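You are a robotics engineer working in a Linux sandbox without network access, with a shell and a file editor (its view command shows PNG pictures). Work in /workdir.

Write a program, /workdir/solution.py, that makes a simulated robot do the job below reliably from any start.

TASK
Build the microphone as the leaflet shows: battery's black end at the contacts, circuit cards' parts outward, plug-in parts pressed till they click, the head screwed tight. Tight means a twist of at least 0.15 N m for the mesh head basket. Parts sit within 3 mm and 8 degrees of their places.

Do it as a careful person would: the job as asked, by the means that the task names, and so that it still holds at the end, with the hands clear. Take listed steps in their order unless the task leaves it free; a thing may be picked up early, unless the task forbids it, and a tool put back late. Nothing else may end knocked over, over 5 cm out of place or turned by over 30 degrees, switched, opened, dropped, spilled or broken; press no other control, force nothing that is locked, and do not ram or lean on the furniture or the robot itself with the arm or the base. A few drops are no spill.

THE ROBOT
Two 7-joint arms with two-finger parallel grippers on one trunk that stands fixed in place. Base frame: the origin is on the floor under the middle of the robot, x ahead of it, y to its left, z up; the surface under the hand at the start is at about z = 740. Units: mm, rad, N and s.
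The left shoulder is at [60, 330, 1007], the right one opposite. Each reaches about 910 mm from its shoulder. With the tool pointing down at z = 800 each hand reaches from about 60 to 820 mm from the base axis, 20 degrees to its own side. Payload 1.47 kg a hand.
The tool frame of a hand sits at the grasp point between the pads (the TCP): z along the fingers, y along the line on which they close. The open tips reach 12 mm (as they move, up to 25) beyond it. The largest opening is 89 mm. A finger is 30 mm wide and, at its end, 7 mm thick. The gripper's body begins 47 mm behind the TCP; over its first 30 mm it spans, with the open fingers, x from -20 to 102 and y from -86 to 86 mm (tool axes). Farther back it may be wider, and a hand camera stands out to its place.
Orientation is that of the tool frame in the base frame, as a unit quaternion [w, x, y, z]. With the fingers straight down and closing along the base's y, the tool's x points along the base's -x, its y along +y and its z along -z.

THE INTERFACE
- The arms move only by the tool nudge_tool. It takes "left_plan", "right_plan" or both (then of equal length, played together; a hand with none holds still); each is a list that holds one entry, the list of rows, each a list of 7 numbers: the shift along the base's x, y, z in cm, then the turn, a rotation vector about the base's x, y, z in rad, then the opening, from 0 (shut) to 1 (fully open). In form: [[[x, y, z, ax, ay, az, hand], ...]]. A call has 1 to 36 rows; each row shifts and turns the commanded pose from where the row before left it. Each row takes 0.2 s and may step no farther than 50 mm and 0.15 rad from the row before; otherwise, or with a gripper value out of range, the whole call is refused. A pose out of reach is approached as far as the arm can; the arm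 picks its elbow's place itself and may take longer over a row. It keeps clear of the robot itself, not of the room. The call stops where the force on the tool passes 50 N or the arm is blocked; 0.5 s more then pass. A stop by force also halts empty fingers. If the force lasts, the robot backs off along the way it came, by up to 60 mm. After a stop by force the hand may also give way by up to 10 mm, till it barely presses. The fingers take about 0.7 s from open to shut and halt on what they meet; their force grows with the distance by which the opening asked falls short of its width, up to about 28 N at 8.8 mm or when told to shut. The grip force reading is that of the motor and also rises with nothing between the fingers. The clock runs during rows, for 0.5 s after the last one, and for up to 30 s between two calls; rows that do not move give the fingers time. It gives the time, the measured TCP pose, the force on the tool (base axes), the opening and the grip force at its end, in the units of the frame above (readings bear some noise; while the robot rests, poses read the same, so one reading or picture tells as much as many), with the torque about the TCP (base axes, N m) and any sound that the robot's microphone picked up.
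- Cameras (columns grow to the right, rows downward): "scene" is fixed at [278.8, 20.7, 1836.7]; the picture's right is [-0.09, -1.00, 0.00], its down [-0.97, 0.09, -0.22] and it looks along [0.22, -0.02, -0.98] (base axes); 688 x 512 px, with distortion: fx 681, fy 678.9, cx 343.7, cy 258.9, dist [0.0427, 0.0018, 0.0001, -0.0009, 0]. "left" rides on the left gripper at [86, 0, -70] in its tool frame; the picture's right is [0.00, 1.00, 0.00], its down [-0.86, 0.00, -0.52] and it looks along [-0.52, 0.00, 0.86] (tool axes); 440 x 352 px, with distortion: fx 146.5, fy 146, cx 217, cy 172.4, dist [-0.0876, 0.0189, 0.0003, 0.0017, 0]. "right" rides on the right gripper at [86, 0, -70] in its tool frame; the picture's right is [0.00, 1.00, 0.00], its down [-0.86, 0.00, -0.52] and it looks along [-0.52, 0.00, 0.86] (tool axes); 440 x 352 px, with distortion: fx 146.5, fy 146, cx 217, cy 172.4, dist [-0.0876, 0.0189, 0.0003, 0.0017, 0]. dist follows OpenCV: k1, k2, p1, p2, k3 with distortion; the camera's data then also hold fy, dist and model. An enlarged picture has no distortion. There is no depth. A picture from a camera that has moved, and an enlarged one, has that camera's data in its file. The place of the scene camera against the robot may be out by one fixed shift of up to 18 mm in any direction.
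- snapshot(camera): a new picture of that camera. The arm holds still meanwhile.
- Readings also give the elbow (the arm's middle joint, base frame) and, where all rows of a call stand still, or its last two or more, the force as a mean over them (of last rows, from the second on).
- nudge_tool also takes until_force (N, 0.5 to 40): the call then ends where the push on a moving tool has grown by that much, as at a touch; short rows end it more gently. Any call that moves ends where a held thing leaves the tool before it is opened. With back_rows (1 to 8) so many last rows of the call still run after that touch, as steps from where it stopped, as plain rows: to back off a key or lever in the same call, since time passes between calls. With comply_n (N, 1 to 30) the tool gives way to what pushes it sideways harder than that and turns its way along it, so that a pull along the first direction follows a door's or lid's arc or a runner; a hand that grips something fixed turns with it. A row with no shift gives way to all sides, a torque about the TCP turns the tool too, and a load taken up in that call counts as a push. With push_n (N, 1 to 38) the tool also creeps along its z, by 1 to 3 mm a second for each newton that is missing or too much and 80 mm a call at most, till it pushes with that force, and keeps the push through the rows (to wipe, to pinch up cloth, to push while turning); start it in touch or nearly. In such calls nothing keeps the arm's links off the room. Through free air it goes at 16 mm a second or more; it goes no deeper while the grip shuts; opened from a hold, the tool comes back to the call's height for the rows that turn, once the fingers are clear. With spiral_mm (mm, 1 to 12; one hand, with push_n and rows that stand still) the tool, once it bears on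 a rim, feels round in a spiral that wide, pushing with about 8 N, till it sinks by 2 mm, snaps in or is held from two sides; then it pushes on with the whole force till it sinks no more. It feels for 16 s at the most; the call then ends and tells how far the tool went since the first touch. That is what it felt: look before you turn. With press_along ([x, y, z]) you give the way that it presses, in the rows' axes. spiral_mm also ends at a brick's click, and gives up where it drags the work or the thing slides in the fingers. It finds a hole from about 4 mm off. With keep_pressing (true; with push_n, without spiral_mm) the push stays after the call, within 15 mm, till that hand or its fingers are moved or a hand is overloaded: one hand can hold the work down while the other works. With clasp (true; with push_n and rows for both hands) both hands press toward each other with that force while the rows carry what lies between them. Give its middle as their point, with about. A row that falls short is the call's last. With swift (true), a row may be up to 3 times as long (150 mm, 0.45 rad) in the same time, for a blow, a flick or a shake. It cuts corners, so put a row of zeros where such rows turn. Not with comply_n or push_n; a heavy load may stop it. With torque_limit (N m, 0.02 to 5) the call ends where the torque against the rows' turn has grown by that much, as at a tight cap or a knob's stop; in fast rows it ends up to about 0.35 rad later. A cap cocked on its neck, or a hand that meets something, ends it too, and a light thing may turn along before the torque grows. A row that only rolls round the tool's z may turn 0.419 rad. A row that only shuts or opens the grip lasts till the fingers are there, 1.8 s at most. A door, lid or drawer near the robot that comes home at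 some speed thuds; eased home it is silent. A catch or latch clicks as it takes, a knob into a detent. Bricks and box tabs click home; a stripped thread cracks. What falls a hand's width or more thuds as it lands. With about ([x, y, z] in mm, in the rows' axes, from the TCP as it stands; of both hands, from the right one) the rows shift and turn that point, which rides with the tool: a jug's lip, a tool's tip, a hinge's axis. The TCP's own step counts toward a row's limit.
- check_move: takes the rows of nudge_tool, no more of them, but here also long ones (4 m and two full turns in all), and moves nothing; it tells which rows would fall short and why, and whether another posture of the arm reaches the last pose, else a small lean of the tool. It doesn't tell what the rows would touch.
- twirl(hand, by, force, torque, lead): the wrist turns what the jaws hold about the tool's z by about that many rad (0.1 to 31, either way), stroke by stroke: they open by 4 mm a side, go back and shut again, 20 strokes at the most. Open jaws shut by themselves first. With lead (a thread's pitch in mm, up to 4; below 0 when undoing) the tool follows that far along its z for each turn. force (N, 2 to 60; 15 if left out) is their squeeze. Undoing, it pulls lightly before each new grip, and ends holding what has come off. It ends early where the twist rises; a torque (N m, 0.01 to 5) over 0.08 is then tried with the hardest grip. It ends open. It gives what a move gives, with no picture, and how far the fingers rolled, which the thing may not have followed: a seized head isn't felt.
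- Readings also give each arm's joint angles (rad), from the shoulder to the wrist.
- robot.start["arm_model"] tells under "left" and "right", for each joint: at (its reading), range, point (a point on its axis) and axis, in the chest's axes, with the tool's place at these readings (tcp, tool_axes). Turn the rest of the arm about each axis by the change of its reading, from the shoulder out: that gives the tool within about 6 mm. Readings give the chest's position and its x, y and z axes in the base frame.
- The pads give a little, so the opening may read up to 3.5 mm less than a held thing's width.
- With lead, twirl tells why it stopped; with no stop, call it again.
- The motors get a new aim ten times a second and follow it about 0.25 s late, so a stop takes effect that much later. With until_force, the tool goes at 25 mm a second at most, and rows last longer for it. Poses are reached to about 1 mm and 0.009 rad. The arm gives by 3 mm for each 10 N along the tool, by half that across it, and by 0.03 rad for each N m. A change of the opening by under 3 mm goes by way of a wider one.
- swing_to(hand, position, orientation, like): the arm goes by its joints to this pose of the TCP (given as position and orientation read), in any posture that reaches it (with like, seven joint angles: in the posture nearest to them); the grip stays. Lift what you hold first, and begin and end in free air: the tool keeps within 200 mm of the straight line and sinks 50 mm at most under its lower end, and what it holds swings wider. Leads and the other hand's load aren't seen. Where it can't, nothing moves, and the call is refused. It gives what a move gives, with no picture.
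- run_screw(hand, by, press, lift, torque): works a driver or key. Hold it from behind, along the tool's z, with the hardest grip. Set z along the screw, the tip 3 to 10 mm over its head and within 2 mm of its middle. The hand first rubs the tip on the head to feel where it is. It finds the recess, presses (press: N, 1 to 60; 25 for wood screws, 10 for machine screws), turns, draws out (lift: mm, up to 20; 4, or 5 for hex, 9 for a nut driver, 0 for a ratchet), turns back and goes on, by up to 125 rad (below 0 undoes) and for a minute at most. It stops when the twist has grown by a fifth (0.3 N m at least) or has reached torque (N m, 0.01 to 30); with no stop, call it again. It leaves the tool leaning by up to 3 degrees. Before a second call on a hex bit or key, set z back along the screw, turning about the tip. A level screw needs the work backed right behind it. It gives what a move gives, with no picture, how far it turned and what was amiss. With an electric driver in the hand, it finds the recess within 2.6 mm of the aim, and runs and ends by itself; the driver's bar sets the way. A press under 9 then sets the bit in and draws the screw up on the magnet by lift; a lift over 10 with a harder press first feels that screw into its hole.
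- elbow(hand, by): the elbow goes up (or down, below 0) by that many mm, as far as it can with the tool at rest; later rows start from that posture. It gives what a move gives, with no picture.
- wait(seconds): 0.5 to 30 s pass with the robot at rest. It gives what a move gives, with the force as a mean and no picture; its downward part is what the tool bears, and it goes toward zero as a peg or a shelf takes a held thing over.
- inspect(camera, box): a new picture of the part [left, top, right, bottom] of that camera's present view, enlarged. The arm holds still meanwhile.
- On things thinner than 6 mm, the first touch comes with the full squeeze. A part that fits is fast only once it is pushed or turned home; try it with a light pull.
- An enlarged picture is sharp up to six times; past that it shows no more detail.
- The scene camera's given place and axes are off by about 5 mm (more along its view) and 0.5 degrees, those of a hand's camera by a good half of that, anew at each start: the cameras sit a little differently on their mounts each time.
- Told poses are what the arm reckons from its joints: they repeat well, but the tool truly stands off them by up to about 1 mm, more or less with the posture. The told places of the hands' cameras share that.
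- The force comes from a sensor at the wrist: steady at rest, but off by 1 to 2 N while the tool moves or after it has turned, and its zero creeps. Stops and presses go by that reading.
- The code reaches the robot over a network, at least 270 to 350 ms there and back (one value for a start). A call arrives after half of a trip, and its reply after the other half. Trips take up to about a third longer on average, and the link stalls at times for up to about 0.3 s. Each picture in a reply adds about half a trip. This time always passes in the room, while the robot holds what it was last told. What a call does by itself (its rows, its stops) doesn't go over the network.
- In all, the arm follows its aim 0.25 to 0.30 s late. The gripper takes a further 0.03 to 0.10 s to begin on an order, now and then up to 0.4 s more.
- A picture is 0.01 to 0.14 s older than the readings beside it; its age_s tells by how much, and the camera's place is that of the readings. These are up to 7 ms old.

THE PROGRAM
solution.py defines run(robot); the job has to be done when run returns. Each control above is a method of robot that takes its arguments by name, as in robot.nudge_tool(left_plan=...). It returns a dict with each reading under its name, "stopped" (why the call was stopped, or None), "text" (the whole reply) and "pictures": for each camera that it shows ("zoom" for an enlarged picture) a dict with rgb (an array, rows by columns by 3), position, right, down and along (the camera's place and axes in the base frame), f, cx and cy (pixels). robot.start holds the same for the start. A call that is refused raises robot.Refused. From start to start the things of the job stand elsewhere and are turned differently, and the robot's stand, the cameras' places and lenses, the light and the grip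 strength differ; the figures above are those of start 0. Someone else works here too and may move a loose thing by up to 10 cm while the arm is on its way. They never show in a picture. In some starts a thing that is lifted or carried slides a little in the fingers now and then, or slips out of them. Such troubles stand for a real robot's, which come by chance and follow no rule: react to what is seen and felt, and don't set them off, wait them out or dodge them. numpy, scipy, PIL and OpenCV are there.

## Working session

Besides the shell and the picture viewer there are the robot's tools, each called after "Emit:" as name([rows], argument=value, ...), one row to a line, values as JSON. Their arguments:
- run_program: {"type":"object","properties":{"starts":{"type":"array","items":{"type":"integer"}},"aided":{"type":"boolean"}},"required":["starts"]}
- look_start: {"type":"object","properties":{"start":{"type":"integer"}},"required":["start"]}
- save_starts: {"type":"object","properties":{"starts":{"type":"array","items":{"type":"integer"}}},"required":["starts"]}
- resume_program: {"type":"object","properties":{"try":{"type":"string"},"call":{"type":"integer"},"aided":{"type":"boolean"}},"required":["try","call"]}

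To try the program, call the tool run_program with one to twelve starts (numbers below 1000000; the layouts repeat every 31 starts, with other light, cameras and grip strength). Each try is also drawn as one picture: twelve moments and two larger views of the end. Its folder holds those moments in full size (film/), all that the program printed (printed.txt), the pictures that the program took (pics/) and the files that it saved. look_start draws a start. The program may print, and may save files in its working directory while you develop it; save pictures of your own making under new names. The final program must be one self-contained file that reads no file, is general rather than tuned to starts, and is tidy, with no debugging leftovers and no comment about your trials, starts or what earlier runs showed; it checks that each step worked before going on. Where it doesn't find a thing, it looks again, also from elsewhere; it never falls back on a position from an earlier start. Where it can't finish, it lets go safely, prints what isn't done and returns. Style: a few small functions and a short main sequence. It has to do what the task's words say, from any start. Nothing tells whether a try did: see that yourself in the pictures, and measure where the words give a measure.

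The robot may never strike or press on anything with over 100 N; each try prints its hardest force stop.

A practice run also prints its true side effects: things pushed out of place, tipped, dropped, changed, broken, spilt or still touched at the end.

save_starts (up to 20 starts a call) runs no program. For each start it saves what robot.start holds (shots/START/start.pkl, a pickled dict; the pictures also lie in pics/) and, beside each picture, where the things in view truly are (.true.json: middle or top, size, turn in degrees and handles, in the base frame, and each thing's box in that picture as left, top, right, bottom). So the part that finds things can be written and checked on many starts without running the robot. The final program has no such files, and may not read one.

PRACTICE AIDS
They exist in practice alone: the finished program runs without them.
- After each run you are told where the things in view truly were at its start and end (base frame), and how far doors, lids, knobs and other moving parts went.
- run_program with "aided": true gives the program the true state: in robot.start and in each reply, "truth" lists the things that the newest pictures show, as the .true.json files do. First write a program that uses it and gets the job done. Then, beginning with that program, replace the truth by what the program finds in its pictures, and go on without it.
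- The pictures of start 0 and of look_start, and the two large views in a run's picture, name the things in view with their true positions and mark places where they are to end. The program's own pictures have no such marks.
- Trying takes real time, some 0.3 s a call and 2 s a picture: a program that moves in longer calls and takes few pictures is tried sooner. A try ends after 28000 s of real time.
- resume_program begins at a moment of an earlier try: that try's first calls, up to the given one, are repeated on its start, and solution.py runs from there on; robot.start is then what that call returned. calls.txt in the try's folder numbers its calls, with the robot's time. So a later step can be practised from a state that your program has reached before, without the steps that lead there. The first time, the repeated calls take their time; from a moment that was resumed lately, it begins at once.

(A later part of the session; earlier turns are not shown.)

```bash
cd /workdir && cat src/a_geometry.py src/b_shapes.py
```

```text
"""Builds the studio microphone kit in the leaflet's order.

The parts are found by fitting their shapes to the pictures, picked with the grip that has most
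room, and set in by feel. Lengths are in mm; a pose is a 4 x 4 matrix in the robot's base frame.
"""
import itertools

import cv2
import numpy as np
from scipy.spatial import ConvexHull, cKDTree
from scipy.spatial.transform import Rotation

X, Y, Z = np.eye(3)


# ---------------------------------------------------------------- poses

def pose(position=(0, 0, 0), rotation=None):
    T = np.eye(4)
    T[:3, 3] = position
    if rotation is not None:
        T[:3, :3] = rotation
    return T


def turn(axis, degrees):
    return pose(rotation=Rotation.from_rotvec(np.radians(degrees) * np.asarray(axis, float)).as_matrix())


def inverse(T):
    return pose(-T[:3, :3].T @ T[:3, 3], T[:3, :3].T)


def place(T, points):
    return np.asarray(points) @ T[:3, :3].T + T[:3, 3]


def shifted(T, shift):
    return pose(T[:3, 3] + shift, T[:3, :3])


def nudged(T, step, pivot=(0, 0, 0)):
    """T moved by step (a shift and a rotation vector, in the outer frame) about its own point pivot."""
    R = Rotation.from_rotvec(step[3:]).as_matrix()
    centre = place(T, pivot)
    return pose(centre + step[:3] - R @ centre, R) @ T


def difference(A, B, pivot=(0, 0, 0)):
    """The step that nudges A to B."""
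    return np.r_[place(B, pivot) - place(A, pivot), Rotation.from_matrix(B[:3, :3] @ A[:3, :3].T).as_rotvec()]


def norm(v):
    return np.linalg.norm(v, axis=-1)


def unit(v):
    return v / np.maximum(norm(v), 1e-9)[..., None]


def angle(a, b):
    return np.degrees(np.arccos(np.clip(unit(np.asarray(a, float)) @ unit(np.asarray(b, float)), -1, 1)))


def heading(v):
    return np.degrees(np.arctan2(v[1], v[0]))


def upright(T):
    """T stood upright where it is."""
    return pose(T[:3, 3]) @ turn(Z, heading(T[:3, 0]))


# ---------------------------------------------------------------- shapes

def box(width, depth, z0, z1, x=0.0, y=0.0, tip=0.0):
    """Corners of a box; tip chamfers its lower end."""
    levels = [(z0, tip), (z0 + tip, 0), (z1, 0)] if tip else [(z0, 0), (z1, 0)]
    return np.array([(x + a * (width / 2 - cut), y + b * (depth / 2 - cut), z)
                     for z, cut in levels for a in (-1, 1) for b in (-1, 1)])


def lathe(*profile, x=0.0, y=0.0, sides=40):
    """Corners of a round body with these (diameter, height) rings."""
    a = np.arange(sides) * 2 * np.pi / sides
    return np.vstack([np.c_[x + d / 2 * np.cos(a), y + d / 2 * np.sin(a), np.full(sides, z)] for d, z in profile])


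def drum(diameter, z0, z1, x=0.0, y=0.0):
    return lathe((diameter, z0), (diameter, z1), x=x, y=y, sides=40 if diameter > 12 else 16)


def wheel(diameter, y0, y1, z, x=0.0):
    """Corners of a drum whose axis runs along y."""
    return drum(diameter, y0, y1, x, z)[:, [0, 2, 1]]


class Hull:
    """A convex body, given by its corners."""

    def __init__(self, corners):
        self.hull = ConvexHull(corners)
        self.planes = np.unique(self.hull.equations.round(5), axis=0)

    def depth(self, points):
        """How far the points lie inside; below zero outside."""
        return -(points @ self.planes[:, :3].T + self.planes[:, 3]).max(axis=1)

    def cut(self, starts, ways):
        """Where rays enter and leave; a ray that misses leaves before it enters."""
        slope = ways @ self.planes[:, :3].T
        slope[np.abs(slope) < 1e-9] = 1e-9
        t = -(starts @ self.planes[:, :3].T + self.planes[:, 3]) / slope
        return np.where(slope < 0, t, -np.inf).max(axis=1), np.where(slope > 0, t, np.inf).min(axis=1)

    def edges(self, step):
        """Rows of point, direction, the normals to both sides and the length stood for."""
        hull, rows = self.hull, []
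        for i, (facet, neighbours) in enumerate(zip(hull.simplices, hull.neighbors)):
            for k, j in enumerate(neighbours):
                first, second = hull.equations[i, :3], hull.equations[j, :3]
                if j > i and first @ second < 0.9999:
                    a, b = hull.points[np.delete(facet, k)]
                    n = max(1, round(norm(b - a) / step))
                    rows += [np.r_[a + (b - a) * (m + 0.5) / n, unit(b - a), first, second, norm(b - a) / n]
                             for m in range(n)]
        return np.array(rows)

    def skin(self, step):
        """Rows of point and normal, spread evenly over the surface."""
        a, b, c = self.hull.points[self.hull.simplices].transpose(1, 0, 2)
        areas = np.cumsum(norm(np.cross(b - a, c - a)) / 2)
        facet = np.searchsorted(areas, np.arange(step ** 2 / 2, areas[-1], step ** 2))
        count = np.arange(len(facet))[:, None]
        s, t = np.sqrt(count * 0.7548777 % 1), count * 0.5698403 % 1
        return np.c_[a[facet] + s * (b - a)[facet] + s * t * (c - b)[facet], self.hull.equations[facet, :3]]


class Piece:
    """A convex body of one paint, less some convex holes."""

    def __init__(self, paint, corners, *holes):
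        self.paint, self.corners = paint, corners
        self.body, self.holes = Hull(corners), [Hull(hole) for hole in holes]
        self.centre = (corners.min(axis=0) + corners.max(axis=0)) / 2
        self.radius = norm(corners - self.centre).max()

    def holds(self, points):
        inside = self.body.depth(points) > 0
        for hole in self.holes:
            inside &= hole.depth(points) < -0.01
        return inside

    def blocks(self, starts, ways):
        """Which rays meet this piece."""
        hit = np.zeros(len(starts), bool)
        near = np.flatnonzero(norm(np.cross(self.centre - starts, ways)) < self.radius)
        enter, leave = self.body.cut(starts[near], ways[near])
        enter = np.maximum(enter, 0.3)
        hit[near] = leave > enter + 0.1
        for hole in self.holes:
            hole_enter, hole_leave = hole.cut(starts[near], ways[near])
            hit[near] &= (hole_enter > enter + 0.1) | (hole_leave < leave - 0.1)
        return hit

    def edges(self, step):
        rows = [self.body.edges(step)]
        for hole in self.holes:
            mouth = hole.edges(step)
            depth = -(mouth[:, :3] @ self.body.planes[:, :3].T + self.body.planes[:, 3])
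            on = np.abs(depth.min(axis=1)) < 0.02
            mouth[:, 6:9] = self.body.planes[depth.argmin(axis=1), :3]
            mouth[:, 9:12] = 0
            rows.append(mouth[on])
        return np.vstack(rows)

    def skin(self, step):
        rows = np.vstack([self.body.skin(step)] + [hole.skin(step) * [1, 1, 1, -1, -1, -1] for hole in self.holes])
        return rows[self.holds(rows[:, :3] - 0.05 * rows[:, 3:])]


class Shape:
    """A rigid thing made of pieces, with points on its edges and on its surface."""

    def __init__(self, *pieces):
        self.pieces = pieces
        self.corners = np.vstack([piece.corners for piece in pieces])
        low, high = self.corners.min(axis=0), self.corners.max(axis=0)
        self.centre, self.size = (low + high) / 2, high - low
        self.radius = norm(self.corners - self.centre).max()
        self.step = float(np.clip(self.radius / 11, 1.3, 4.0))
        self.edges = np.vstack([piece.edges(min(self.step, 2.0)) for piece in pieces])
        skins = [piece.skin(self.step) for piece in pieces]
        skin = np.vstack(skins)
        bare = ~np.any([piece.holds(skin[:, :3] + 0.05 * skin[:, 3:]) for piece in pieces], axis=0)
        self.skin = skin[bare]
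        self.paints = np.repeat([piece.paint for piece in pieces], [len(rows) for rows in skins])[bare]

    def hides(self, points, eye):
        ways = unit(eye - points)
        return np.any([piece.blocks(points, ways) for piece in self.pieces], axis=0)

    def outline(self, eye):
        """The rows of the edge points that show from eye: creases and the silhouette."""
        rows = self.edges
        way = eye - rows[:, :3]
        first, second = np.sum(rows[:, 6:9] * way, axis=1) > 0, np.sum(rows[:, 9:12] * way, axis=1) > 0
        crease = np.sum(rows[:, 6:9] * rows[:, 9:12], axis=1) < 0.6
        rows = rows[(first != second) | (crease & first)]
        return rows[~self.hides(rows[:, :3], eye)]

    def face(self, eye):
        """The surface points that show from eye, their paints and the areas that they show."""
        slant = np.sum(self.skin[:, 3:] * unit(eye - self.skin[:, :3]), axis=1)
        seen = np.flatnonzero(slant > 0.05)
        seen = seen[~self.hides(self.skin[seen, :3], eye)]
        return self.skin[seen, :3], self.paints[seen], slant[seen] * self.step ** 2


# ---------------------------------------------------------------- the kit

def rounded(width, depth, radius, z0, z1):
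    return np.vstack([lathe((2 * radius, z0), (2 * radius, z1), x=a * (width / 2 - radius), y=b * (depth / 2 - radius),
                            sides=16) for a in (-1, 1) for b in (-1, 1)])


TOP = 22.0  # height of the desk base's top face

SHAPES = {
    "base": Shape(
        Piece("slate", rounded(199.6, 169.6, 18, 0, TOP - 0.2)),
        Piece("steel", drum(26, TOP, TOP + 13, y=40), box(17, 9, TOP, TOP + 13, y=40)),
        Piece("steel", box(24, 17, TOP, TOP + 12, y=-45), box(13, 7, TOP, TOP + 12, y=-45)),
        Piece("grey", box(7.5, 7.5, TOP + 9, TOP, 66, 5)),
        Piece("steel", lathe((6, TOP), (6, TOP + 14), (4, TOP + 17), x=66, y=-48, sides=16)),
        Piece("slate", box(34, 16, TOP, TOP + 12, -66, -4.5), box(28, 13, TOP, TOP + 12, -66, -6)),
        Piece("slate", box(34, 16, TOP, TOP + 12, -66, -45.5), box(28, 13, TOP, TOP + 12, -66, -44))),
    "battery": Shape(
        Piece("yellow", box(26, 34.5, 0, 16.6, y=-7.2)),
        Piece("black", box(26, 10.5, 0, 16.6, y=15.3)),
        Piece("steel", wheel(8, 20.5, 24.5, 8.5, 6.5)),
        Piece("steel", wheel(6, 20.5, 24.5, 8.5, -6.5))),
    "rubber ring": Shape(Piece("red", drum(44, 0, 13), drum(27, 0, 13))),
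    "mute cap": Shape(Piece("red", box(17.7, 17.7, 0, 14.8), box(8.5, 8.5, 0, 9))),
    "gain knob": Shape(
        Piece("steel", drum(25.6, 0, 12), drum(7, 0, 12)),
        Piece("steel", drum(25, 12, 17.6))),
    "battery cover": Shape(Piece("grey", box(40.5, 63.5, 0, 21.5), box(35.5, 58.5, 0, 19))),
    "frame": Shape(
        Piece("steel", box(16, 8, 0, 12, tip=2)),
        Piece("steel", lathe((36, 12), (46, 25), (48, 33))),
        Piece("steel", lathe((40, 33), (40, 37), (37, 39))),
        *[Piece("gold", box(7, 16, 39, 104, x=15.5 * side), box(3, 2.8, 39, 104, 13.5 * side, 3.5),
                box(3, 2.8, 39, 104, 13.5 * side, -3.5)) for side in (-1, 1)],
        *[Piece("steel", lathe((3.4, 104), (3.4, 110), (1.5, 112), x=16.5 * side, sides=12)) for side in (-1, 1)]),
    "card": Shape(
        Piece("green", box(28, 2, 0, 62)),
        Piece("blue", drum(5.5, 20, 32, 6, -3.8)),
        Piece("red", box(9, 4.5, 20, 31, -3, -3.3)),
        Piece("black", box(14, 2, 37, 43, y=-2))),
    "tube": Shape(Piece("teal", drum(48, 0, 72), drum(42, 0, 72))),
    "deck": Shape(
        Piece("steel", drum(52, 0, 4), drum(4.2, 0, 4, 16.5), drum(4.2, 0, 4, -16.5)),
        Piece("steel", drum(43, 4, 19), drum(39, 4, 19)),
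        Piece("steel", box(19, 14, 4, 13), box(11, 7, 4, 13))),
    "saddle": Shape(
        Piece("black", box(10, 6, 0, 8, tip=1.5)),
        Piece("black", box(18, 13, 8, 25), box(9, 5, 18, 25))),
    "capsule": Shape(
        Piece("gold", box(8, 4, 0, 6, tip=1)),
        Piece("gold", box(14, 9, 6, 12)),
        Piece("steel", wheel(30, -5, 5, 25)),
        Piece("gold", wheel(23, -5.1, 5.1, 25))),
    "brass ring": Shape(Piece("gold", drum(52, 0, 8), drum(44.5, 0, 8))),
    "basket": Shape(
        Piece("steel", drum(51.6, 0, 12), drum(45, 0, 12)),
        Piece("mesh", drum(51, 12, 60), drum(45, 12, 60)),
        Piece("steel", lathe((51, 60), (44, 67), (32, 71), (14, 73)))),
    "pop filter": Shape(
        Piece("black", box(12, 6, 0, 10, tip=1.5)),
        Piece("black", box(20, 14, 10, 40)),
        Piece("black", drum(7, 40, 110)),
        Piece("black", wheel(90, -5, 5, 153), wheel(78, -5, -1, 153), wheel(78, 1, 5, 153))),
}


MAT = np.array([842.0, 324.0, 9.0])
SHAPES["mat"] = Shape(Piece("mat", box(*MAT[:2], -1, 0)))
SHAPES["holders"] = Shape(
    *[Piece("wood", box(44, 18, 0, 12, x, 100), box(29, 3, 0, 12, x, 100)) for x in (-260, -335)],
    Piece("wood", box(42, 42, 0, 13, -175, 100), box(17, 9, 0, 13, -175, 100)),
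    Piece("wood", box(28, 23, 0, 9, -375, 0), box(11, 7, 0, 9, -375, 0)),
    Piece("wood", box(28, 22, 0, 7, -330, -90), box(9, 5, 0, 7, -330, -90)),
    Piece("wood", drum(50, 0, 12, 185, 5)), Piece("wood", drum(41, 12, 19, 185, 5)),
    Piece("wood", box(42, 36, 0, 12, 320, 65), box(13, 7, 0, 12, 320, 65)))
SHAPES["leaflet"] = Shape(Piece("paper", place(turn(X, -20), box(420, 3, 0, 297))))
```

```bash
cd /workdir && cat src/c_fit.py src/e_arm.py
```

```text
# ---------------------------------------------------------------- fitting shapes to pictures

class View:
    """A picture without distortion, and the pose of the camera that took it."""

    def __init__(self, rgb, camera, f, centre, blockers=()):
        self.rgb, self.camera, self.f, self.centre = rgb, camera, f, np.asarray(centre, float)
        self.blockers = list(blockers)
        smooth = cv2.GaussianBlur(rgb.astype(np.float32), (0, 0), 1.0)
        self.slopes = [cv2.Sobel(smooth, cv2.CV_32F, *d, ksize=1) / 2 for d in ((1, 0), (0, 1))]
        grain = np.percentile(norm(self.slopes[0][::3, ::3]), 30)
        self.faint = 0.5 + 1.5 * grain + 0.012 * norm(cv2.blur(smooth, (7, 7)))

    @property
    def eye(self):
        return self.camera[:3, 3]

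    def project(self, points):
        local = place(inverse(self.camera), points)
        return self.centre + self.f * local[..., :2] / np.maximum(local[..., 2:], 1.0)

    def scale(self, point):
        """Pixels per mm at this point."""
        return self.f / max((point - self.eye) @ self.camera[:3, 2], 1.0)

    def on_level(self, pixels, z):
        """The points at height z that show at these pixels."""
        flat = (np.asarray(pixels, float) - self.centre) / self.f
        ways = np.concatenate([flat, np.ones_like(flat[..., :1])], axis=-1) @ self.camera[:3, :3].T
        return self.eye + ways * ((z - self.eye[2]) / ways[..., 2])[..., None]

    def shows(self, points, others=()):
        """Which points lie in the picture, hidden neither by the hand nor by the others (shape, pose)."""
        uv = self.project(points)
        seen = np.all((uv > 2) & (uv < np.array(self.rgb.shape[1::-1]) - 3), axis=1)
        for shape, T in [*self.blockers, *others]:
            centre = place(T, shape.centre)
            near = seen & (norm(np.cross(centre - points, unit(self.eye - points))) < shape.radius)
            if near.any():
                seen[near] = ~shape.hides(place(inverse(T), points[near]), place(inverse(T), self.eye))
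        return seen

    def outline(self, shape, T, others=()):
        """The edge points of a shape that show: places, pixels, normals in the picture and lengths in mm."""
        rows = shape.outline(place(inverse(T), self.eye))
        rows = rows[self.shows(place(T, rows[:, :3]), others)]
        points = place(T, rows[:, :3])
        uv = self.project(points)
        along = (self.project(place(T, rows[:, :3] + 0.1 * rows[:, 3:6])) - uv) / 0.1
        lengths = rows[:, 12] * norm(along) / self.scale(place(T, shape.centre))
        return points, uv, unit(along)[:, ::-1] * [1, -1], lengths

    def edges_near(self, uv, normals, reach):
        """For each pixel the offsets of the four clearest edges along its normal, and their clarity (0 to 1)."""
        steps = np.arange(-reach - 1, reach + 2)
        along = normals[:, ::-1] * [-1, 1]
        slope_x = slope_y = 0
        for aside in (-1.5, 0, 1.5):
            grid = ((uv + aside * along)[:, None] + steps[:, None] * normals[:, None]).astype(np.float32)
            slope_x = slope_x + cv2.remap(self.slopes[0], grid, None, cv2.INTER_LINEAR) / 3
            slope_y = slope_y + cv2.remap(self.slopes[1], grid, None, cv2.INTER_LINEAR) / 3
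        across = norm(slope_x * normals[:, :1, None] + slope_y * normals[:, 1:, None])
        askew = norm(slope_x * along[:, :1, None] + slope_y * along[:, 1:, None])
        before, here, after = across[:, :-2], across[:, 1:-1], across[:, 2:]
        strength = np.maximum(here - askew[:, 1:-1], 0) * ((here >= before) & (here > after))
        strength /= cv2.remap(self.faint, grid, None, cv2.INTER_NEAREST, borderMode=cv2.BORDER_REPLICATE)[:, 1:-1]
        offsets = steps[1:-1] + np.clip((before - after) / np.minimum(2 * (before + after - 2 * here), -1e-6), -1, 1)
        best = np.argsort(-strength, axis=1)[:, :4]
        strength = np.take_along_axis(strength, best, 1)
        return np.take_along_axis(offsets, best, 1), strength ** 2 / (strength ** 2 + 1)


def trust(shift, tilt, axes=np.eye(3)):
    """Weights for a pose known to so many mm along, and degrees about, the given axes."""
    weights = np.zeros((6, 6))
    weights[:3, :3] = axes @ np.diag(np.ones(3) / np.square(shift)) @ axes.T
    weights[3:, 3:] = axes @ np.diag(np.ones(3) / np.square(np.radians(tilt))) @ axes.T
    return weights


def match_edges(view, shape, T, others, reach):
    """Edges within reach (mm) of a shape's outline: offsets in mm, clarities, lengths, and how the
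    outline shifts with a step of the shape and with a step of the camera."""
    points, uv, normals, lengths = view.outline(shape, T, others)
    if not len(points):
        return np.zeros((0, 4)), np.zeros((0, 4)), lengths, np.zeros((0, 12))
    centre, R = place(T, shape.centre), view.camera[:3, :3]
    scale = view.scale(centre)
    offsets, clarity = view.edges_near(uv, normals, int(max(3, reach * scale)))
    flat = (uv - view.centre) / view.f
    way = np.c_[normals, -np.sum(normals * flat, axis=1)] @ R.T
    way *= (view.f / scale / ((points - view.eye) @ R[:, 2]))[:, None]
    slopes = np.c_[way, np.cross(points - centre, way), -way @ R, -np.cross(points - view.eye, way) @ R]
    return offsets / scale, clarity, lengths, slopes


def solve_step(matches, spreads, weights, pull):
    """The step that brings the outlines onto their edges, against a prior that pulls toward a step."""
    offsets, clarity, lengths, slopes = (np.concatenate(part) for part in zip(*matches))
    slopes, step = slopes[:, :len(pull)], np.zeros(len(pull))
    for spread in spreads:
        belief = clarity * np.exp(-0.5 * ((offsets - (slopes @ step)[:, None]) / spread) ** 2)
        belief *= (0.1 * lengths / (belief.sum(axis=1) + 0.15))[:, None] / max(spread, 0.3) ** 2
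        step = np.linalg.solve(slopes.T @ (belief.sum(axis=1)[:, None] * slopes) + weights,
                               slopes.T @ (belief * offsets).sum(axis=1) + weights @ pull)
    return step


def edge_stages(views, point, reach):
    """Pairs of search reach and spreads, from coarse to as fine as the pictures allow."""
    finest = max(0.22, 0.7 / max(view.scale(point) for view in views))
    widths = [w for w in (8.0, 4.0, 2.0, 1.0) if 2.5 * finest < w <= max(reach, 1.0)]
    return [(w * 1.5, np.geomspace(w / 2, w / 4, 6)) for w in widths] + [(4 * finest, [finest] * 6)]


def fit(shape, T, views, weights, others=(), reach=4.0, anchor=None):
    """The pose near T in which the shape's outline lies on the edges of the views."""
    anchor = T if anchor is None else anchor
    for width, spreads in edge_stages(views, place(T, shape.centre), reach):
        matches = [match_edges(view, shape, T, others, width) for view in views]
        T = nudged(T, solve_step(matches, spreads, weights, difference(T, anchor, shape.centre)), shape.centre)
    return T


def support(shape, T, views, others=()):
    """The share of the outline that lies on edges, and the length of the outline that shows."""
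    found = total = 0.0
    for view in views:
        spread = max(0.35, 0.8 / view.scale(place(T, shape.centre)))
        offsets, clarity, lengths, _ = match_edges(view, shape, T, others, 2.5 * spread)
        found += lengths @ (clarity * np.exp(-0.5 * (offsets / spread) ** 2)).max(axis=1, initial=0)
        total += lengths.sum()
    return found / max(total, 1.0), total


def fit_mount(shape, T, views, others=()):
    """The shape's pose, and the correction to the pose of the camera that took all these views."""
    mount, anchor = np.eye(4), T
    weights = np.zeros((12, 12))
    weights[:6, :6], weights[6:, 6:] = trust(20, 5), trust(4, 0.5)
    for width, spreads in edge_stages(views, T[:3, 3], 8.0) + edge_stages(views, T[:3, 3], 1.0):
        matches = [match_edges(view, shape, T, others, width) for view in views]
        pull = np.r_[difference(T, anchor, shape.centre), difference(mount, np.eye(4))]
        step = solve_step(matches, spreads, weights, pull)
        T, change = nudged(T, step[:6], shape.centre), nudged(np.eye(4), step[6:])
        mount = mount @ change
        for view in views:
            view.camera = view.camera @ change
    return T, mount


# ---------------------------------------------------------------- the arms

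DOWN = pose(rotation=np.diag([-1.0, 1.0, -1.0]))
CAMERA = pose((86.2, 0, -70), np.array([[0, 1, 0], [-0.856, 0, -0.517], [-0.517, 0, 0.856]]).T)
WIDE = 88.8


def tip(opening):
    """How far the finger tips reach beyond the grasp point."""
    return np.sqrt(55 ** 2 - (opening / 2 - 8.5) ** 2) - 30


def balls(xs, ys, zs, radius):
    return [(*centre, radius) for centre in itertools.product(xs, ys, zs)]


def finger_balls(opening):
    """The fingers and their links as rows of centre and radius, in the tool's frame."""
    half, end = opening / 2, tip(opening)
    knuckle = np.array([np.interp(opening, (0, 53, WIDE), v) for v in ((52, 70, 81), (-45, -52, -67))])
    rows = balls(np.linspace(-13, 13, 7), [half + 3.2], end - np.linspace(3.2, 37, 8), 3.2)
    rows += balls((-4, 4), [half + 8.5], end - np.linspace(13, 37, 5), 4.5)
    rows += balls((-7, 7), [half + 12], [end - 46], 8)
    for share in (0.33, 0.66, 1):
        y, z = (1 - share) * np.array([half + 12, end - 46]) + share * knuckle
        rows.append((0, y, z, 9))
    return np.vstack([rows, np.array(rows) * [1, -1, 1, 1]])


BODY_BALLS = np.array(balls((-12, 3, 19), np.linspace(-41, 41, 6), [-59], 13) + balls([3], (-26, 0, 26), (-80, -105), 31)
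                      + balls([0], (-15, 15), [-135], 39) + balls([0], [0], (-170, -200, -230), 40)
                      + balls([-44], [0], (-92, -110), 22) + [(91, 0, -82, 26), (65, 0, -106, 14)])


def hand_balls(opening):
    return np.vstack([finger_balls(opening), BODY_BALLS])


def hand_shape(opening):
    """What of a hand shows in its own camera."""
    half, end = opening / 2, tip(opening)
    pads = [box(34, 8.5, end - 42, end + 1, y=side * (half + 3.4)) for side in (-1, 1)]
    ribs = [box(30, 30, -50, end - 35, y=side * (half + 16)) for side in (-1, 1)]
    ribs += [box(18, 9, end - 42, end - 7, y=side * (half + 10)) for side in (-1, 1)]
    return Shape(*[Piece("black", corners) for corners in pads + ribs + [box(56, 108, -70, -46, x=4)]])


class Linkage:
    """An arm's joints."""
    EASY = np.array([0, 0.2, 0, 1.7, 0, 1.1, 0])

    def __init__(self, model, chest):
        self.at, self.axes = np.array(model["at"]), unit(np.array(model["axis"]))
        self.points = np.array(model["point"]) + chest
        self.tool = pose(np.array(model["tcp"]) + chest, Rotation.from_matrix(np.array(model["tool_axes"]).T).as_matrix())
        self.low, self.high = np.array(model["range"]).T + [[0.14], [-0.14]]
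        self.low[3] = 0.68
        self.shoulder = self.points[0]

    def forward(self, q):
        """For rows of joint angles: the tool's poses, and the joints' points and axes."""
        T, points, axes = np.tile(np.eye(4), (len(q), 1, 1)), [], []
        for point, axis, change in zip(self.points, self.axes, (q - self.at).T):
            points.append(T[:, :3, :3] @ point + T[:, :3, 3])
            axes.append(T[:, :3, :3] @ axis)
            step = np.tile(np.eye(4), (len(q), 1, 1))
            step[:, :3, :3] = Rotation.from_rotvec(change[:, None] * axis).as_matrix()
            step[:, :3, 3] = point - step[:, :3, :3] @ point
            T = T @ step
        return T @ self.tool, np.stack(points, axis=1), np.stack(axes, axis=1)

    def solve(self, goals, near=None):
        """Joint angles for these poses, easy ones or near the given ones, and which of them get there."""
        goals = np.asarray(goals)
        if near is None:
            out = goals[:, :3, 3] - 200 * goals[:, :3, 2] - self.shoulder
            q = np.tile(self.EASY, (len(goals), 1))
            q[:, 0] = np.arctan2(out[:, 1], out[:, 0]) * self.axes[0, 2]
        else:
            q = np.broadcast_to(near, (len(goals), 7)).copy()
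        for count in range(45):
            T, points, axes = self.forward(q)
            twist = Rotation.from_matrix(goals[:, :3, :3] @ T[:, :3, :3].transpose(0, 2, 1)).as_rotvec()
            error = np.c_[(goals[:, :3, 3] - T[:, :3, 3]) / 300, twist]
            J = np.concatenate([np.cross(axes, T[:, None, :3, 3] - points) / 300, axes], axis=2).transpose(0, 2, 1)
            if near is None and count == 0:
                q[:, 6] += np.sum(twist * axes[:, 6], axis=1)
                continue
            ease = np.zeros_like(q) if near is not None or count > 25 else -0.2 * q * [0, 0, 1, 0, 0.3, 0, 0]
            J = J * np.where(((q <= self.low) | (q >= self.high)) & (count % 3 > 0), 0.05, 1)[:, None]
            rest = (error - (J @ ease[..., None])[..., 0])[..., None]
            step = ease + (J.transpose(0, 2, 1) @ np.linalg.solve(J @ J.transpose(0, 2, 1) + 0.002 * np.eye(6), rest))[..., 0]
            q += step * np.minimum(1, 0.5 / np.abs(step).max(axis=1, initial=1e-9))[:, None]
            if near is None and count < 25:
                q[:, 6] = (q[:, 6] + np.pi) % (2 * np.pi) - np.pi
            q = np.clip(q, self.low, self.high)
            if norm(error).max() < 1e-3 and (near is not None or count > 25):
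                break
        return q, norm(error) < 0.004

    def strain(self, q):
        """How near to their limits these postures are: 0 when easy, about 1 at a limit."""
        gap = np.minimum(q - self.low, self.high - q)
        return (np.clip(1 - gap / 0.45, 0, 1) ** 2).sum(axis=-1)

    def link_balls(self, points):
        """Balls along the forearm and wrist, for rows of joint points."""
        elbow, wrist = points[:, 3], points[:, 5]
        centres = np.stack([wrist + share * (elbow - wrist) for share in (0, 0.15, 0.3, 0.5, 0.7, 1)], axis=1)
        return np.concatenate([centres, np.full((*centres.shape[:2], 1), 66.0)], axis=2)
```

```bash
cd /workdir && cat src/f_hand.py dev/rec.py dev/collect.py
```

```text
class Setback(Exception):
    """A step did not work out."""


class Thing:
    def __init__(self, kind, T=None):
        self.kind, self.shape, self.pose = kind, SHAPES[kind], T


class Space:
    """The room that the things leave free."""

    def __init__(self, things, mat):
        self.mat = mat
        self.tree = cKDTree(np.vstack([place(thing.pose, thing.shape.skin[:, :3]) for thing in things]))

    def floor(self, points, radius=0.0):
        local = np.abs(place(inverse(self.mat), points))
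        on_mat = (local[..., 0] < MAT[0] / 2 + radius) & (local[..., 1] < MAT[1] / 2 + radius)
        return self.mat[2, 3] - np.where(on_mat, 0, MAT[2])

    def above(self, spheres):
        """The least gap between each set of balls and the mat or table."""
        centres, radii = spheres[..., :3], spheres[..., 3]
        return (centres[..., 2] - radii - self.floor(centres, radii + 1)).min(axis=-1)

    def beside(self, spheres, enough=25.0):
        """The least gap between each set of balls and the things, up to enough."""
        centres, radii = spheres[..., :3], spheres[..., 3]
        gaps = np.empty(radii.shape)
        for group in (radii < 10, radii >= 10):
            if group.any():
                reach = radii[group].max() + enough
                gaps[group] = self.tree.query(centres[group], distance_upper_bound=reach)[0] - radii[group]
        return np.minimum(gaps.min(axis=-1), enough)

    def gap(self, spheres, enough=25.0):
        return np.minimum(self.above(spheres), self.beside(spheres, enough))


def carried(poses, spheres):
    """The balls, given in the tool's frame, at each of the tool's poses."""
    poses = np.asarray(poses)
    centres = np.einsum("nij,kj->nki", poses[:, :3, :3], spheres[:, :3]) + poses[:, None, :3, 3]
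    return np.concatenate([centres, np.broadcast_to(spheres[:, 3:], (*centres.shape[:2], 1))], axis=2)


def between(A, B, step):
    """Poses on the straight way from A to B, at most step mm and 0.1 rad apart."""
    change = difference(A, B)
    count = int(np.ceil(max(norm(change[:3]) / step, norm(change[3:]) / 0.1, 1e-6)))
    return [nudged(A, change * k / count) for k in range(1, count + 1)]


def zoom(robot, camera, middle, half, size):
    """The enlarged picture of a square round a pixel, and its camera's pose."""
    half = np.minimum(half, np.array(size) / 2)
    middle = np.clip(middle, half, size - half)
    picture = robot.inspect(camera=camera, box=[int(round(v)) for v in (*(middle - half), *(middle + half))])["pictures"]["zoom"]
    return picture, camera_pose(picture)


def camera_pose(picture):
    axes = np.c_[picture["right"], picture["down"], picture["along"]]
    return pose(picture["position"], Rotation.from_matrix(axes).as_matrix())


class Hand:
    """One arm with its gripper and camera."""

    def __init__(self, robot, name):
        self.robot, self.name = robot, name
        self.side = 1 if name == "left" else -1
        self.arm = Linkage(robot.start["arm_model"][name], np.array(robot.start["chest position"]))
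        self.lens = robot.start["pictures"][name]
        self.mount = CAMERA
        self.load = self.grasp = None
        self.asked = WIDE
        self.note(robot.start)
        self.aim = self.pose

    def note(self, reply):
        w, *xyz = reply[self.name + "_orientation"]
        self.pose = pose(reply[self.name + "_position"], Rotation.from_quat([*xyz, w]).as_matrix())
        self.joints = np.array(reply[self.name + "_joint angles"])
        self.opening = reply[self.name + "_opening"]
        self.force = np.array(reply[self.name + "_wrist_force"])
        self.reply = reply
        if self.load:
            self.load.pose = self.pose @ self.grasp
        return reply

    def call(self, control, **arguments):
        """Any control that moves this hand to a pose of its own choosing."""
        reply = self.note(getattr(self.robot, control)(hand=self.name, **arguments))
        self.aim = self.pose
        return reply

    def glide(self, poses, **options):
        """Moves through these poses; tells whether the last one was reached without a stop."""
        for first in range(0, len(poses), 36):
            chunk, rows = poses[first:first + 36], []
            for A, B in zip([self.aim, *chunk], chunk):
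                change = difference(A, B)
                rows.append([*map(float, change[:3] / 10), *map(float, change[3:]), float(self.asked / WIDE)])
            reply = self.note(self.robot.nudge_tool(**{self.name + "_plan": [rows]}, **options))
            miss = difference(self.pose, chunk[-1])
            if reply["stopped"] or norm(miss[:3]) > 5 or norm(miss[3:]) > 0.05:
                self.aim = self.pose
                return False
            self.aim = chunk[-1]
        return True

    def line(self, goal, step=25.0, **options):
        return self.glide(between(self.aim, goal, step), **options)

    def grip(self, opening):
        self.asked = float(np.clip(opening, 0, WIDE))
        self.glide([self.aim])

    def balls(self):
        """The hand with what it holds."""
        if not self.load:
            return np.vstack([hand_balls(self.opening), finger_balls(self.asked)])
        points = place(self.grasp, self.load.shape.skin[::5, :3])
        return np.vstack([hand_balls(self.opening), np.c_[points, np.zeros(len(points))]])

    def route(self, space, goal):
        """A free way in joint space to the posture goal, as rows of joint angles; None if there is none."""
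        spheres, arm = self.balls(), self.arm

        def gaps(q):
            poses, points, _ = arm.forward(q)
            near_self = norm(poses[:, :2, 3] - arm.shoulder[:2]) - 150
            return np.minimum(near_self, space.gap(np.concatenate([carried(poses, spheres), arm.link_balls(points)], axis=1)))

        def raised(q, lift):
            T = arm.forward(q[None])[0][0]
            inward = unit((arm.shoulder - T[:3, 3]) * [1, 1, 0])
            options, ok = arm.solve([shifted(T, lift * (Z + share * inward)) for share in (0, 0.3, 0.6, 1)], q)
            return options[ok.argmax()]

        ends = np.array([self.joints, goal])
        end_gaps, end_places = gaps(ends), arm.forward(ends)[0][:, :3, 3]
        lifts = [(0, 0), (0, 50), (50, 0), (50, 50), (110, 40), (40, 110), (110, 110), (180, 60), (60, 180), (180, 180),
                 (250, 120), (120, 250), (260, 260)]
        for detour, (first, last) in itertools.product((False, True), lifts):
            stops = [ends[0], raised(ends[0], first), raised(ends[1], last), ends[1]]
            if detour:
                stops.insert(2, np.r_[(stops[1][0] + stops[2][0]) / 2, -0.4, 0, 2.0, 0, 1.5, (stops[1][6] + stops[2][6]) / 2])
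            way = np.vstack([np.linspace(a, b, int(np.abs((b - a) / [1, 1, 1, 1, 2, 2, 3]).max() / 0.02) + 2)
                             for a, b in zip(stops, stops[1:])])
            from_ends = norm(arm.forward(way)[0][:, None, :3, 3] - end_places)
            needed = np.minimum(18, (np.minimum(end_gaps, 18) - 3 + 0.15 * from_ends).min(axis=1))
            if np.all(gaps(way[::4]) >= needed[::4]) and np.all(gaps(way) >= needed):
                return way
        return None

    def travel(self, space, goal, joints=None):
        """Goes round the things to the pose goal."""
        near, ok = self.arm.solve([goal], self.joints)
        if joints is None:
            easy, reached = self.arm.solve([goal])
            joints = easy[0] if reached[0] or not ok[0] else near[0]
        way = self.route(space, joints)
        if way is None:
            raise Setback("no free way for the %s hand" % self.name)
        poses = self.arm.forward(way)[0]
        start, end = difference(poses[0], self.aim), difference(poses[-1], goal)
        poses = [nudged(T, start + share * (end - start)) for T, share in zip(poses, np.linspace(0, 1, len(way)))]
        speed = 0.75 if self.load else 1.0
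        cost = [max(norm(change[:3]) / 42, norm(change[3:]) / 0.13, np.abs(b - a).max() / 0.16) / speed
                for change, a, b in zip(map(difference, poses, poses[1:]), way, way[1:])]
        spent = np.r_[0, np.cumsum(cost)]
        marks = np.interp(np.linspace(0, spent[-1], int(spent[-1]) + 2)[1:], spent, np.arange(len(way)))
        rows = [nudged(poses[k], (mark - k) * difference(poses[k], poses[k + 1]))
                for mark, k in zip(marks, np.minimum(marks.astype(int), len(way) - 2))]
        if not self.glide(rows):
            if self.reply["stopped"]:
                raise Setback("the %s hand was stopped on its way: %s" % (self.name, self.reply["stopped"]))
            self.swing(goal, joints)

    def swing(self, goal, joints):
        x, y, z, w = Rotation.from_matrix(goal[:3, :3]).as_quat()
        try:
            self.call("swing_to", position=goal[:3, 3].tolist(), orientation=[w, x, y, z], like=joints.tolist())
        except self.robot.Refused as refusal:
            raise Setback("the %s hand does not get there: %s" % (self.name, refusal))

    def view(self, point, radius):
        """An enlarged view of a ball round point."""
        local = place(inverse(self.pose @ self.mount), point)
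        flat, lens = local[:2] / max(local[2], 1.0), self.lens
        bend = 1 + lens["dist"][0] * min(flat @ flat, 2) + lens["dist"][1] * min(flat @ flat, 2) ** 2
        half = max(29.0, lens["f"] * radius / max(local[2], 1.0) * (1 + 0.4 * flat @ flat))
        middle = np.array([lens["cx"], lens["cy"]]) + lens["f"] * flat * bend
        picture, told = zoom(self.robot, self.name, middle, half * np.array([1.25, 1]), lens["rgb"].shape[1::-1])
        self.pose = pose(self.pose[:3, 3], told[:3, :3] @ CAMERA[:3, :3].T)
        view = View(picture["rgb"], self.pose @ self.mount, picture["f"], (picture["cx"], picture["cy"]),
                    [(hand_shape(self.opening), self.pose)])
        view.tool = self.pose
        return view


def scene_view(robot, corners):
    """The part of the scene camera's picture that shows these points, pieced together from enlarged ones."""
    lens = robot.start["pictures"]["scene"]
    size, factor = np.array(lens["rgb"].shape[1::-1]), 3
    plain = View(lens["rgb"], camera_pose(lens), lens["f"], (lens["cx"], lens["cy"]))
    uv = np.clip(plain.project(corners), 0, size - 1)
    low, high = uv.min(axis=0), uv.max(axis=0)
    centre = (plain.centre - low) * factor
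    canvas = np.zeros((*((high - low) * factor).astype(int)[::-1], 3), np.uint8)
    tile = size / factor
    counts = np.ceil((high - low) / (0.92 * tile)).astype(int)
    for cell in itertools.product(*map(range, counts)):
        middle = low + (np.array(cell) + 0.5) * (high - low) / counts
        if np.any(np.all(np.abs(uv - middle) < (high - low) / counts / 2 + 1, axis=1)):
            picture, _ = zoom(robot, "scene", middle, tile / 2, size)
            k = factor * lens["f"] / picture["f"]
            warp = np.c_[k * np.eye(2), centre - k * np.array([picture["cx"], picture["cy"]])]
            cv2.warpAffine(picture["rgb"], warp, canvas.shape[1::-1], canvas, borderMode=cv2.BORDER_TRANSPARENT)
    return View(canvas, plain.camera, factor * lens["f"], centre)


# ---- development only
import pickle, time, os, traceback
from PIL import Image
np.set_printoptions(precision=2,suppress=True,linewidth=200)
LOG=open('log.txt','w'); T0=time.time(); CALLS=[0]; TRUTH={}; SIMT=[0]
def log(*a): print(f'[{CALLS[0]} {SIMT[0]:.0f}s {time.time()-T0:.0f}r]',*a,file=LOG,flush=True)
def shortpose(T):
    z=T[:3,2]; return f"({T[0,3]:.1f},{T[1,3]:.1f},{T[2,3]:.1f}) yaw {heading(T[:3,0]):.1f} z({z[0]:.3f},{z[1]:.3f},{z[2]:.2f})"
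class Rec:
    def __init__(s,r): s.r=r; s.start=r.start; s.Refused=r.Refused; s.take(r.start)
    def take(s,r):
        SIMT[0]=r.get('t',SIMT[0])
        seen={}
        for t in r.get('truth') or []: seen.setdefault(t['name'],[]).append(t)
        TRUTH.update(seen)
    def __getattr__(s,n):
        f=getattr(s.r,n)
        def g(**k):
            r=f(**k); CALLS[0]+=1; s.take(r)
            extra={a:b for a,b in r.items() if not a.startswith(('left_','right_','chest','left j','right j')) and a not in('text','t','pictures','truth','taken') and b and n not in('inspect',)}
            if extra: log('   ',n,{a:b for a,b in k.items() if 'plan' not in a and a not in('like','position','orientation')},extra)
            return r
        return g
def dumpview(v,name,**more):
    cv2.imwrite(name+'.jpg',v.rgb[...,::-1],[1,96,cv2.IMWRITE_JPEG_SAMPLING_FACTOR,cv2.IMWRITE_JPEG_SAMPLING_FACTOR_444])
    pickle.dump(dict(camera=v.camera,f=v.f,centre=v.centre,tool=getattr(v,'tool',None),truth=dict(TRUTH),**more),open(name+'.pkl','wb'))
KINDS={'microphone desk base':'base','rubber damping ring':'rubber ring','preamp circuit card':'card','microphone body tube':'tube','brass trim ring':'brass ring','nine volt battery':'battery','microphone frame':'frame','capsule deck':'deck','capsule saddle':'saddle','microphone capsule':'capsule','mesh head basket':'basket','battery cover':'battery cover','gain knob':'gain knob','mute button cap':'mute cap','pop filter':'pop filter'}
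def truepose(t):
    s=SHAPES[KINDS[t['name']]]; c=s.centre.copy()
    T=pose(t['centre'])@turn(Z,t['yaw'])
    if t['tilt']>45: T=T@turn(X,90)
    return T@pose(-c)
def trueworld(truth):
    th=[Thing(KINDS[t['name']],truepose(t)) for t in truth if t['name'] in KINDS]
    p=[t for t in th if t.kind=='pop filter'][0]; b=[t for t in th if t.kind=='brass ring'][0]; c=[t for t in th if t.kind=='card']
    far=max(c,key=lambda t:t.pose[1,3]); yaw=heading(p.pose[:3,3]-far.pose[:3,3])-heading(np.array([655,-35,0]))
    M=turn(Z,yaw); M[:3,3]=b.pose[:3,3]-place(M,[185,5,0]); M[2,3]=749
    th+=[Thing('holders',M),Thing('leaflet',M@pose((50,200,-9)))]
    return th,M
def run(robot):
    robot=Rec(robot); hands=[Hand(robot,n) for n in('left','right')]
    things,M=trueworld(robot.start['truth']); sp=Space(things,M)
    for h in hands: h.line(pose((250,480*h.side,1130))@DOWN,45)
    grid=np.array([(x,y,750) for x in range(250,1001,25) for y in range(-650,651,25)])
    v=scene_view(robot,grid); dumpview(v,'scene')
    base=[t for t in things if t.kind=='base'][0]
    for h in hands:
        c=place(base.pose,[0,0,TOP]); out=heading(c-h.arm.shoulder); k=0
        for yaw,lean,el,dist in [(90,0,60,230),(90,0,90,230),(180,0,60,230),(180,20,85,230),(180,30,110,230),(270,0,60,230),(270,0,90,230),(225,15,50,200),(135,15,50,200)]:
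            yaw=out+yaw*h.side; ax=turn(Z,out)[:3,1]
            R=turn(ax,-lean)@turn(Z,yaw)@DOWN
            eye=c+dist*(np.cos(np.radians(el))*(turn(Z,yaw)@DOWN)[:3,0]+np.sin(np.radians(el))*Z)
            G=shifted(R,eye-place(R,CAMERA[:3,3])); q,ok=h.arm.solve([G])
            if not ok[0]: log('unreach',h.name,yaw,lean,el); continue
            h.travel(sp,G,q[0]); log(h.name,difference(G,h.pose)[:3],h.joints-q[0])
            dumpview(h.view(c,125),f'{h.name}{k}',opening=h.opening)
            if DETAIL and h.name=='left':
                for j,f in enumerate([(0,40),(0,-45),(66,-20),(-66,-25)]): dumpview(h.view(place(base.pose,[*f,TOP+6]),36),f'detail{k}_{j}',opening=h.opening)
            k+=1
        dumpview(h.view(c,1000),f'wide_{h.name}',opening=h.opening)
        if DETAIL and h.name=='left':
            A=h.aim
            for ax in range(3):
                out=[]
                for s in list(np.arange(1,11)*.25)+list(2.5-np.arange(1,11)*.25):
                    h.line(shifted(A,s*np.eye(3)[ax])); out.append(np.r_[s,h.pose[:3,3]-A[:3,3]])
                log(np.array(out).T)
        h.travel(sp,pose((250,480*h.side,1130))@DOWN)
```

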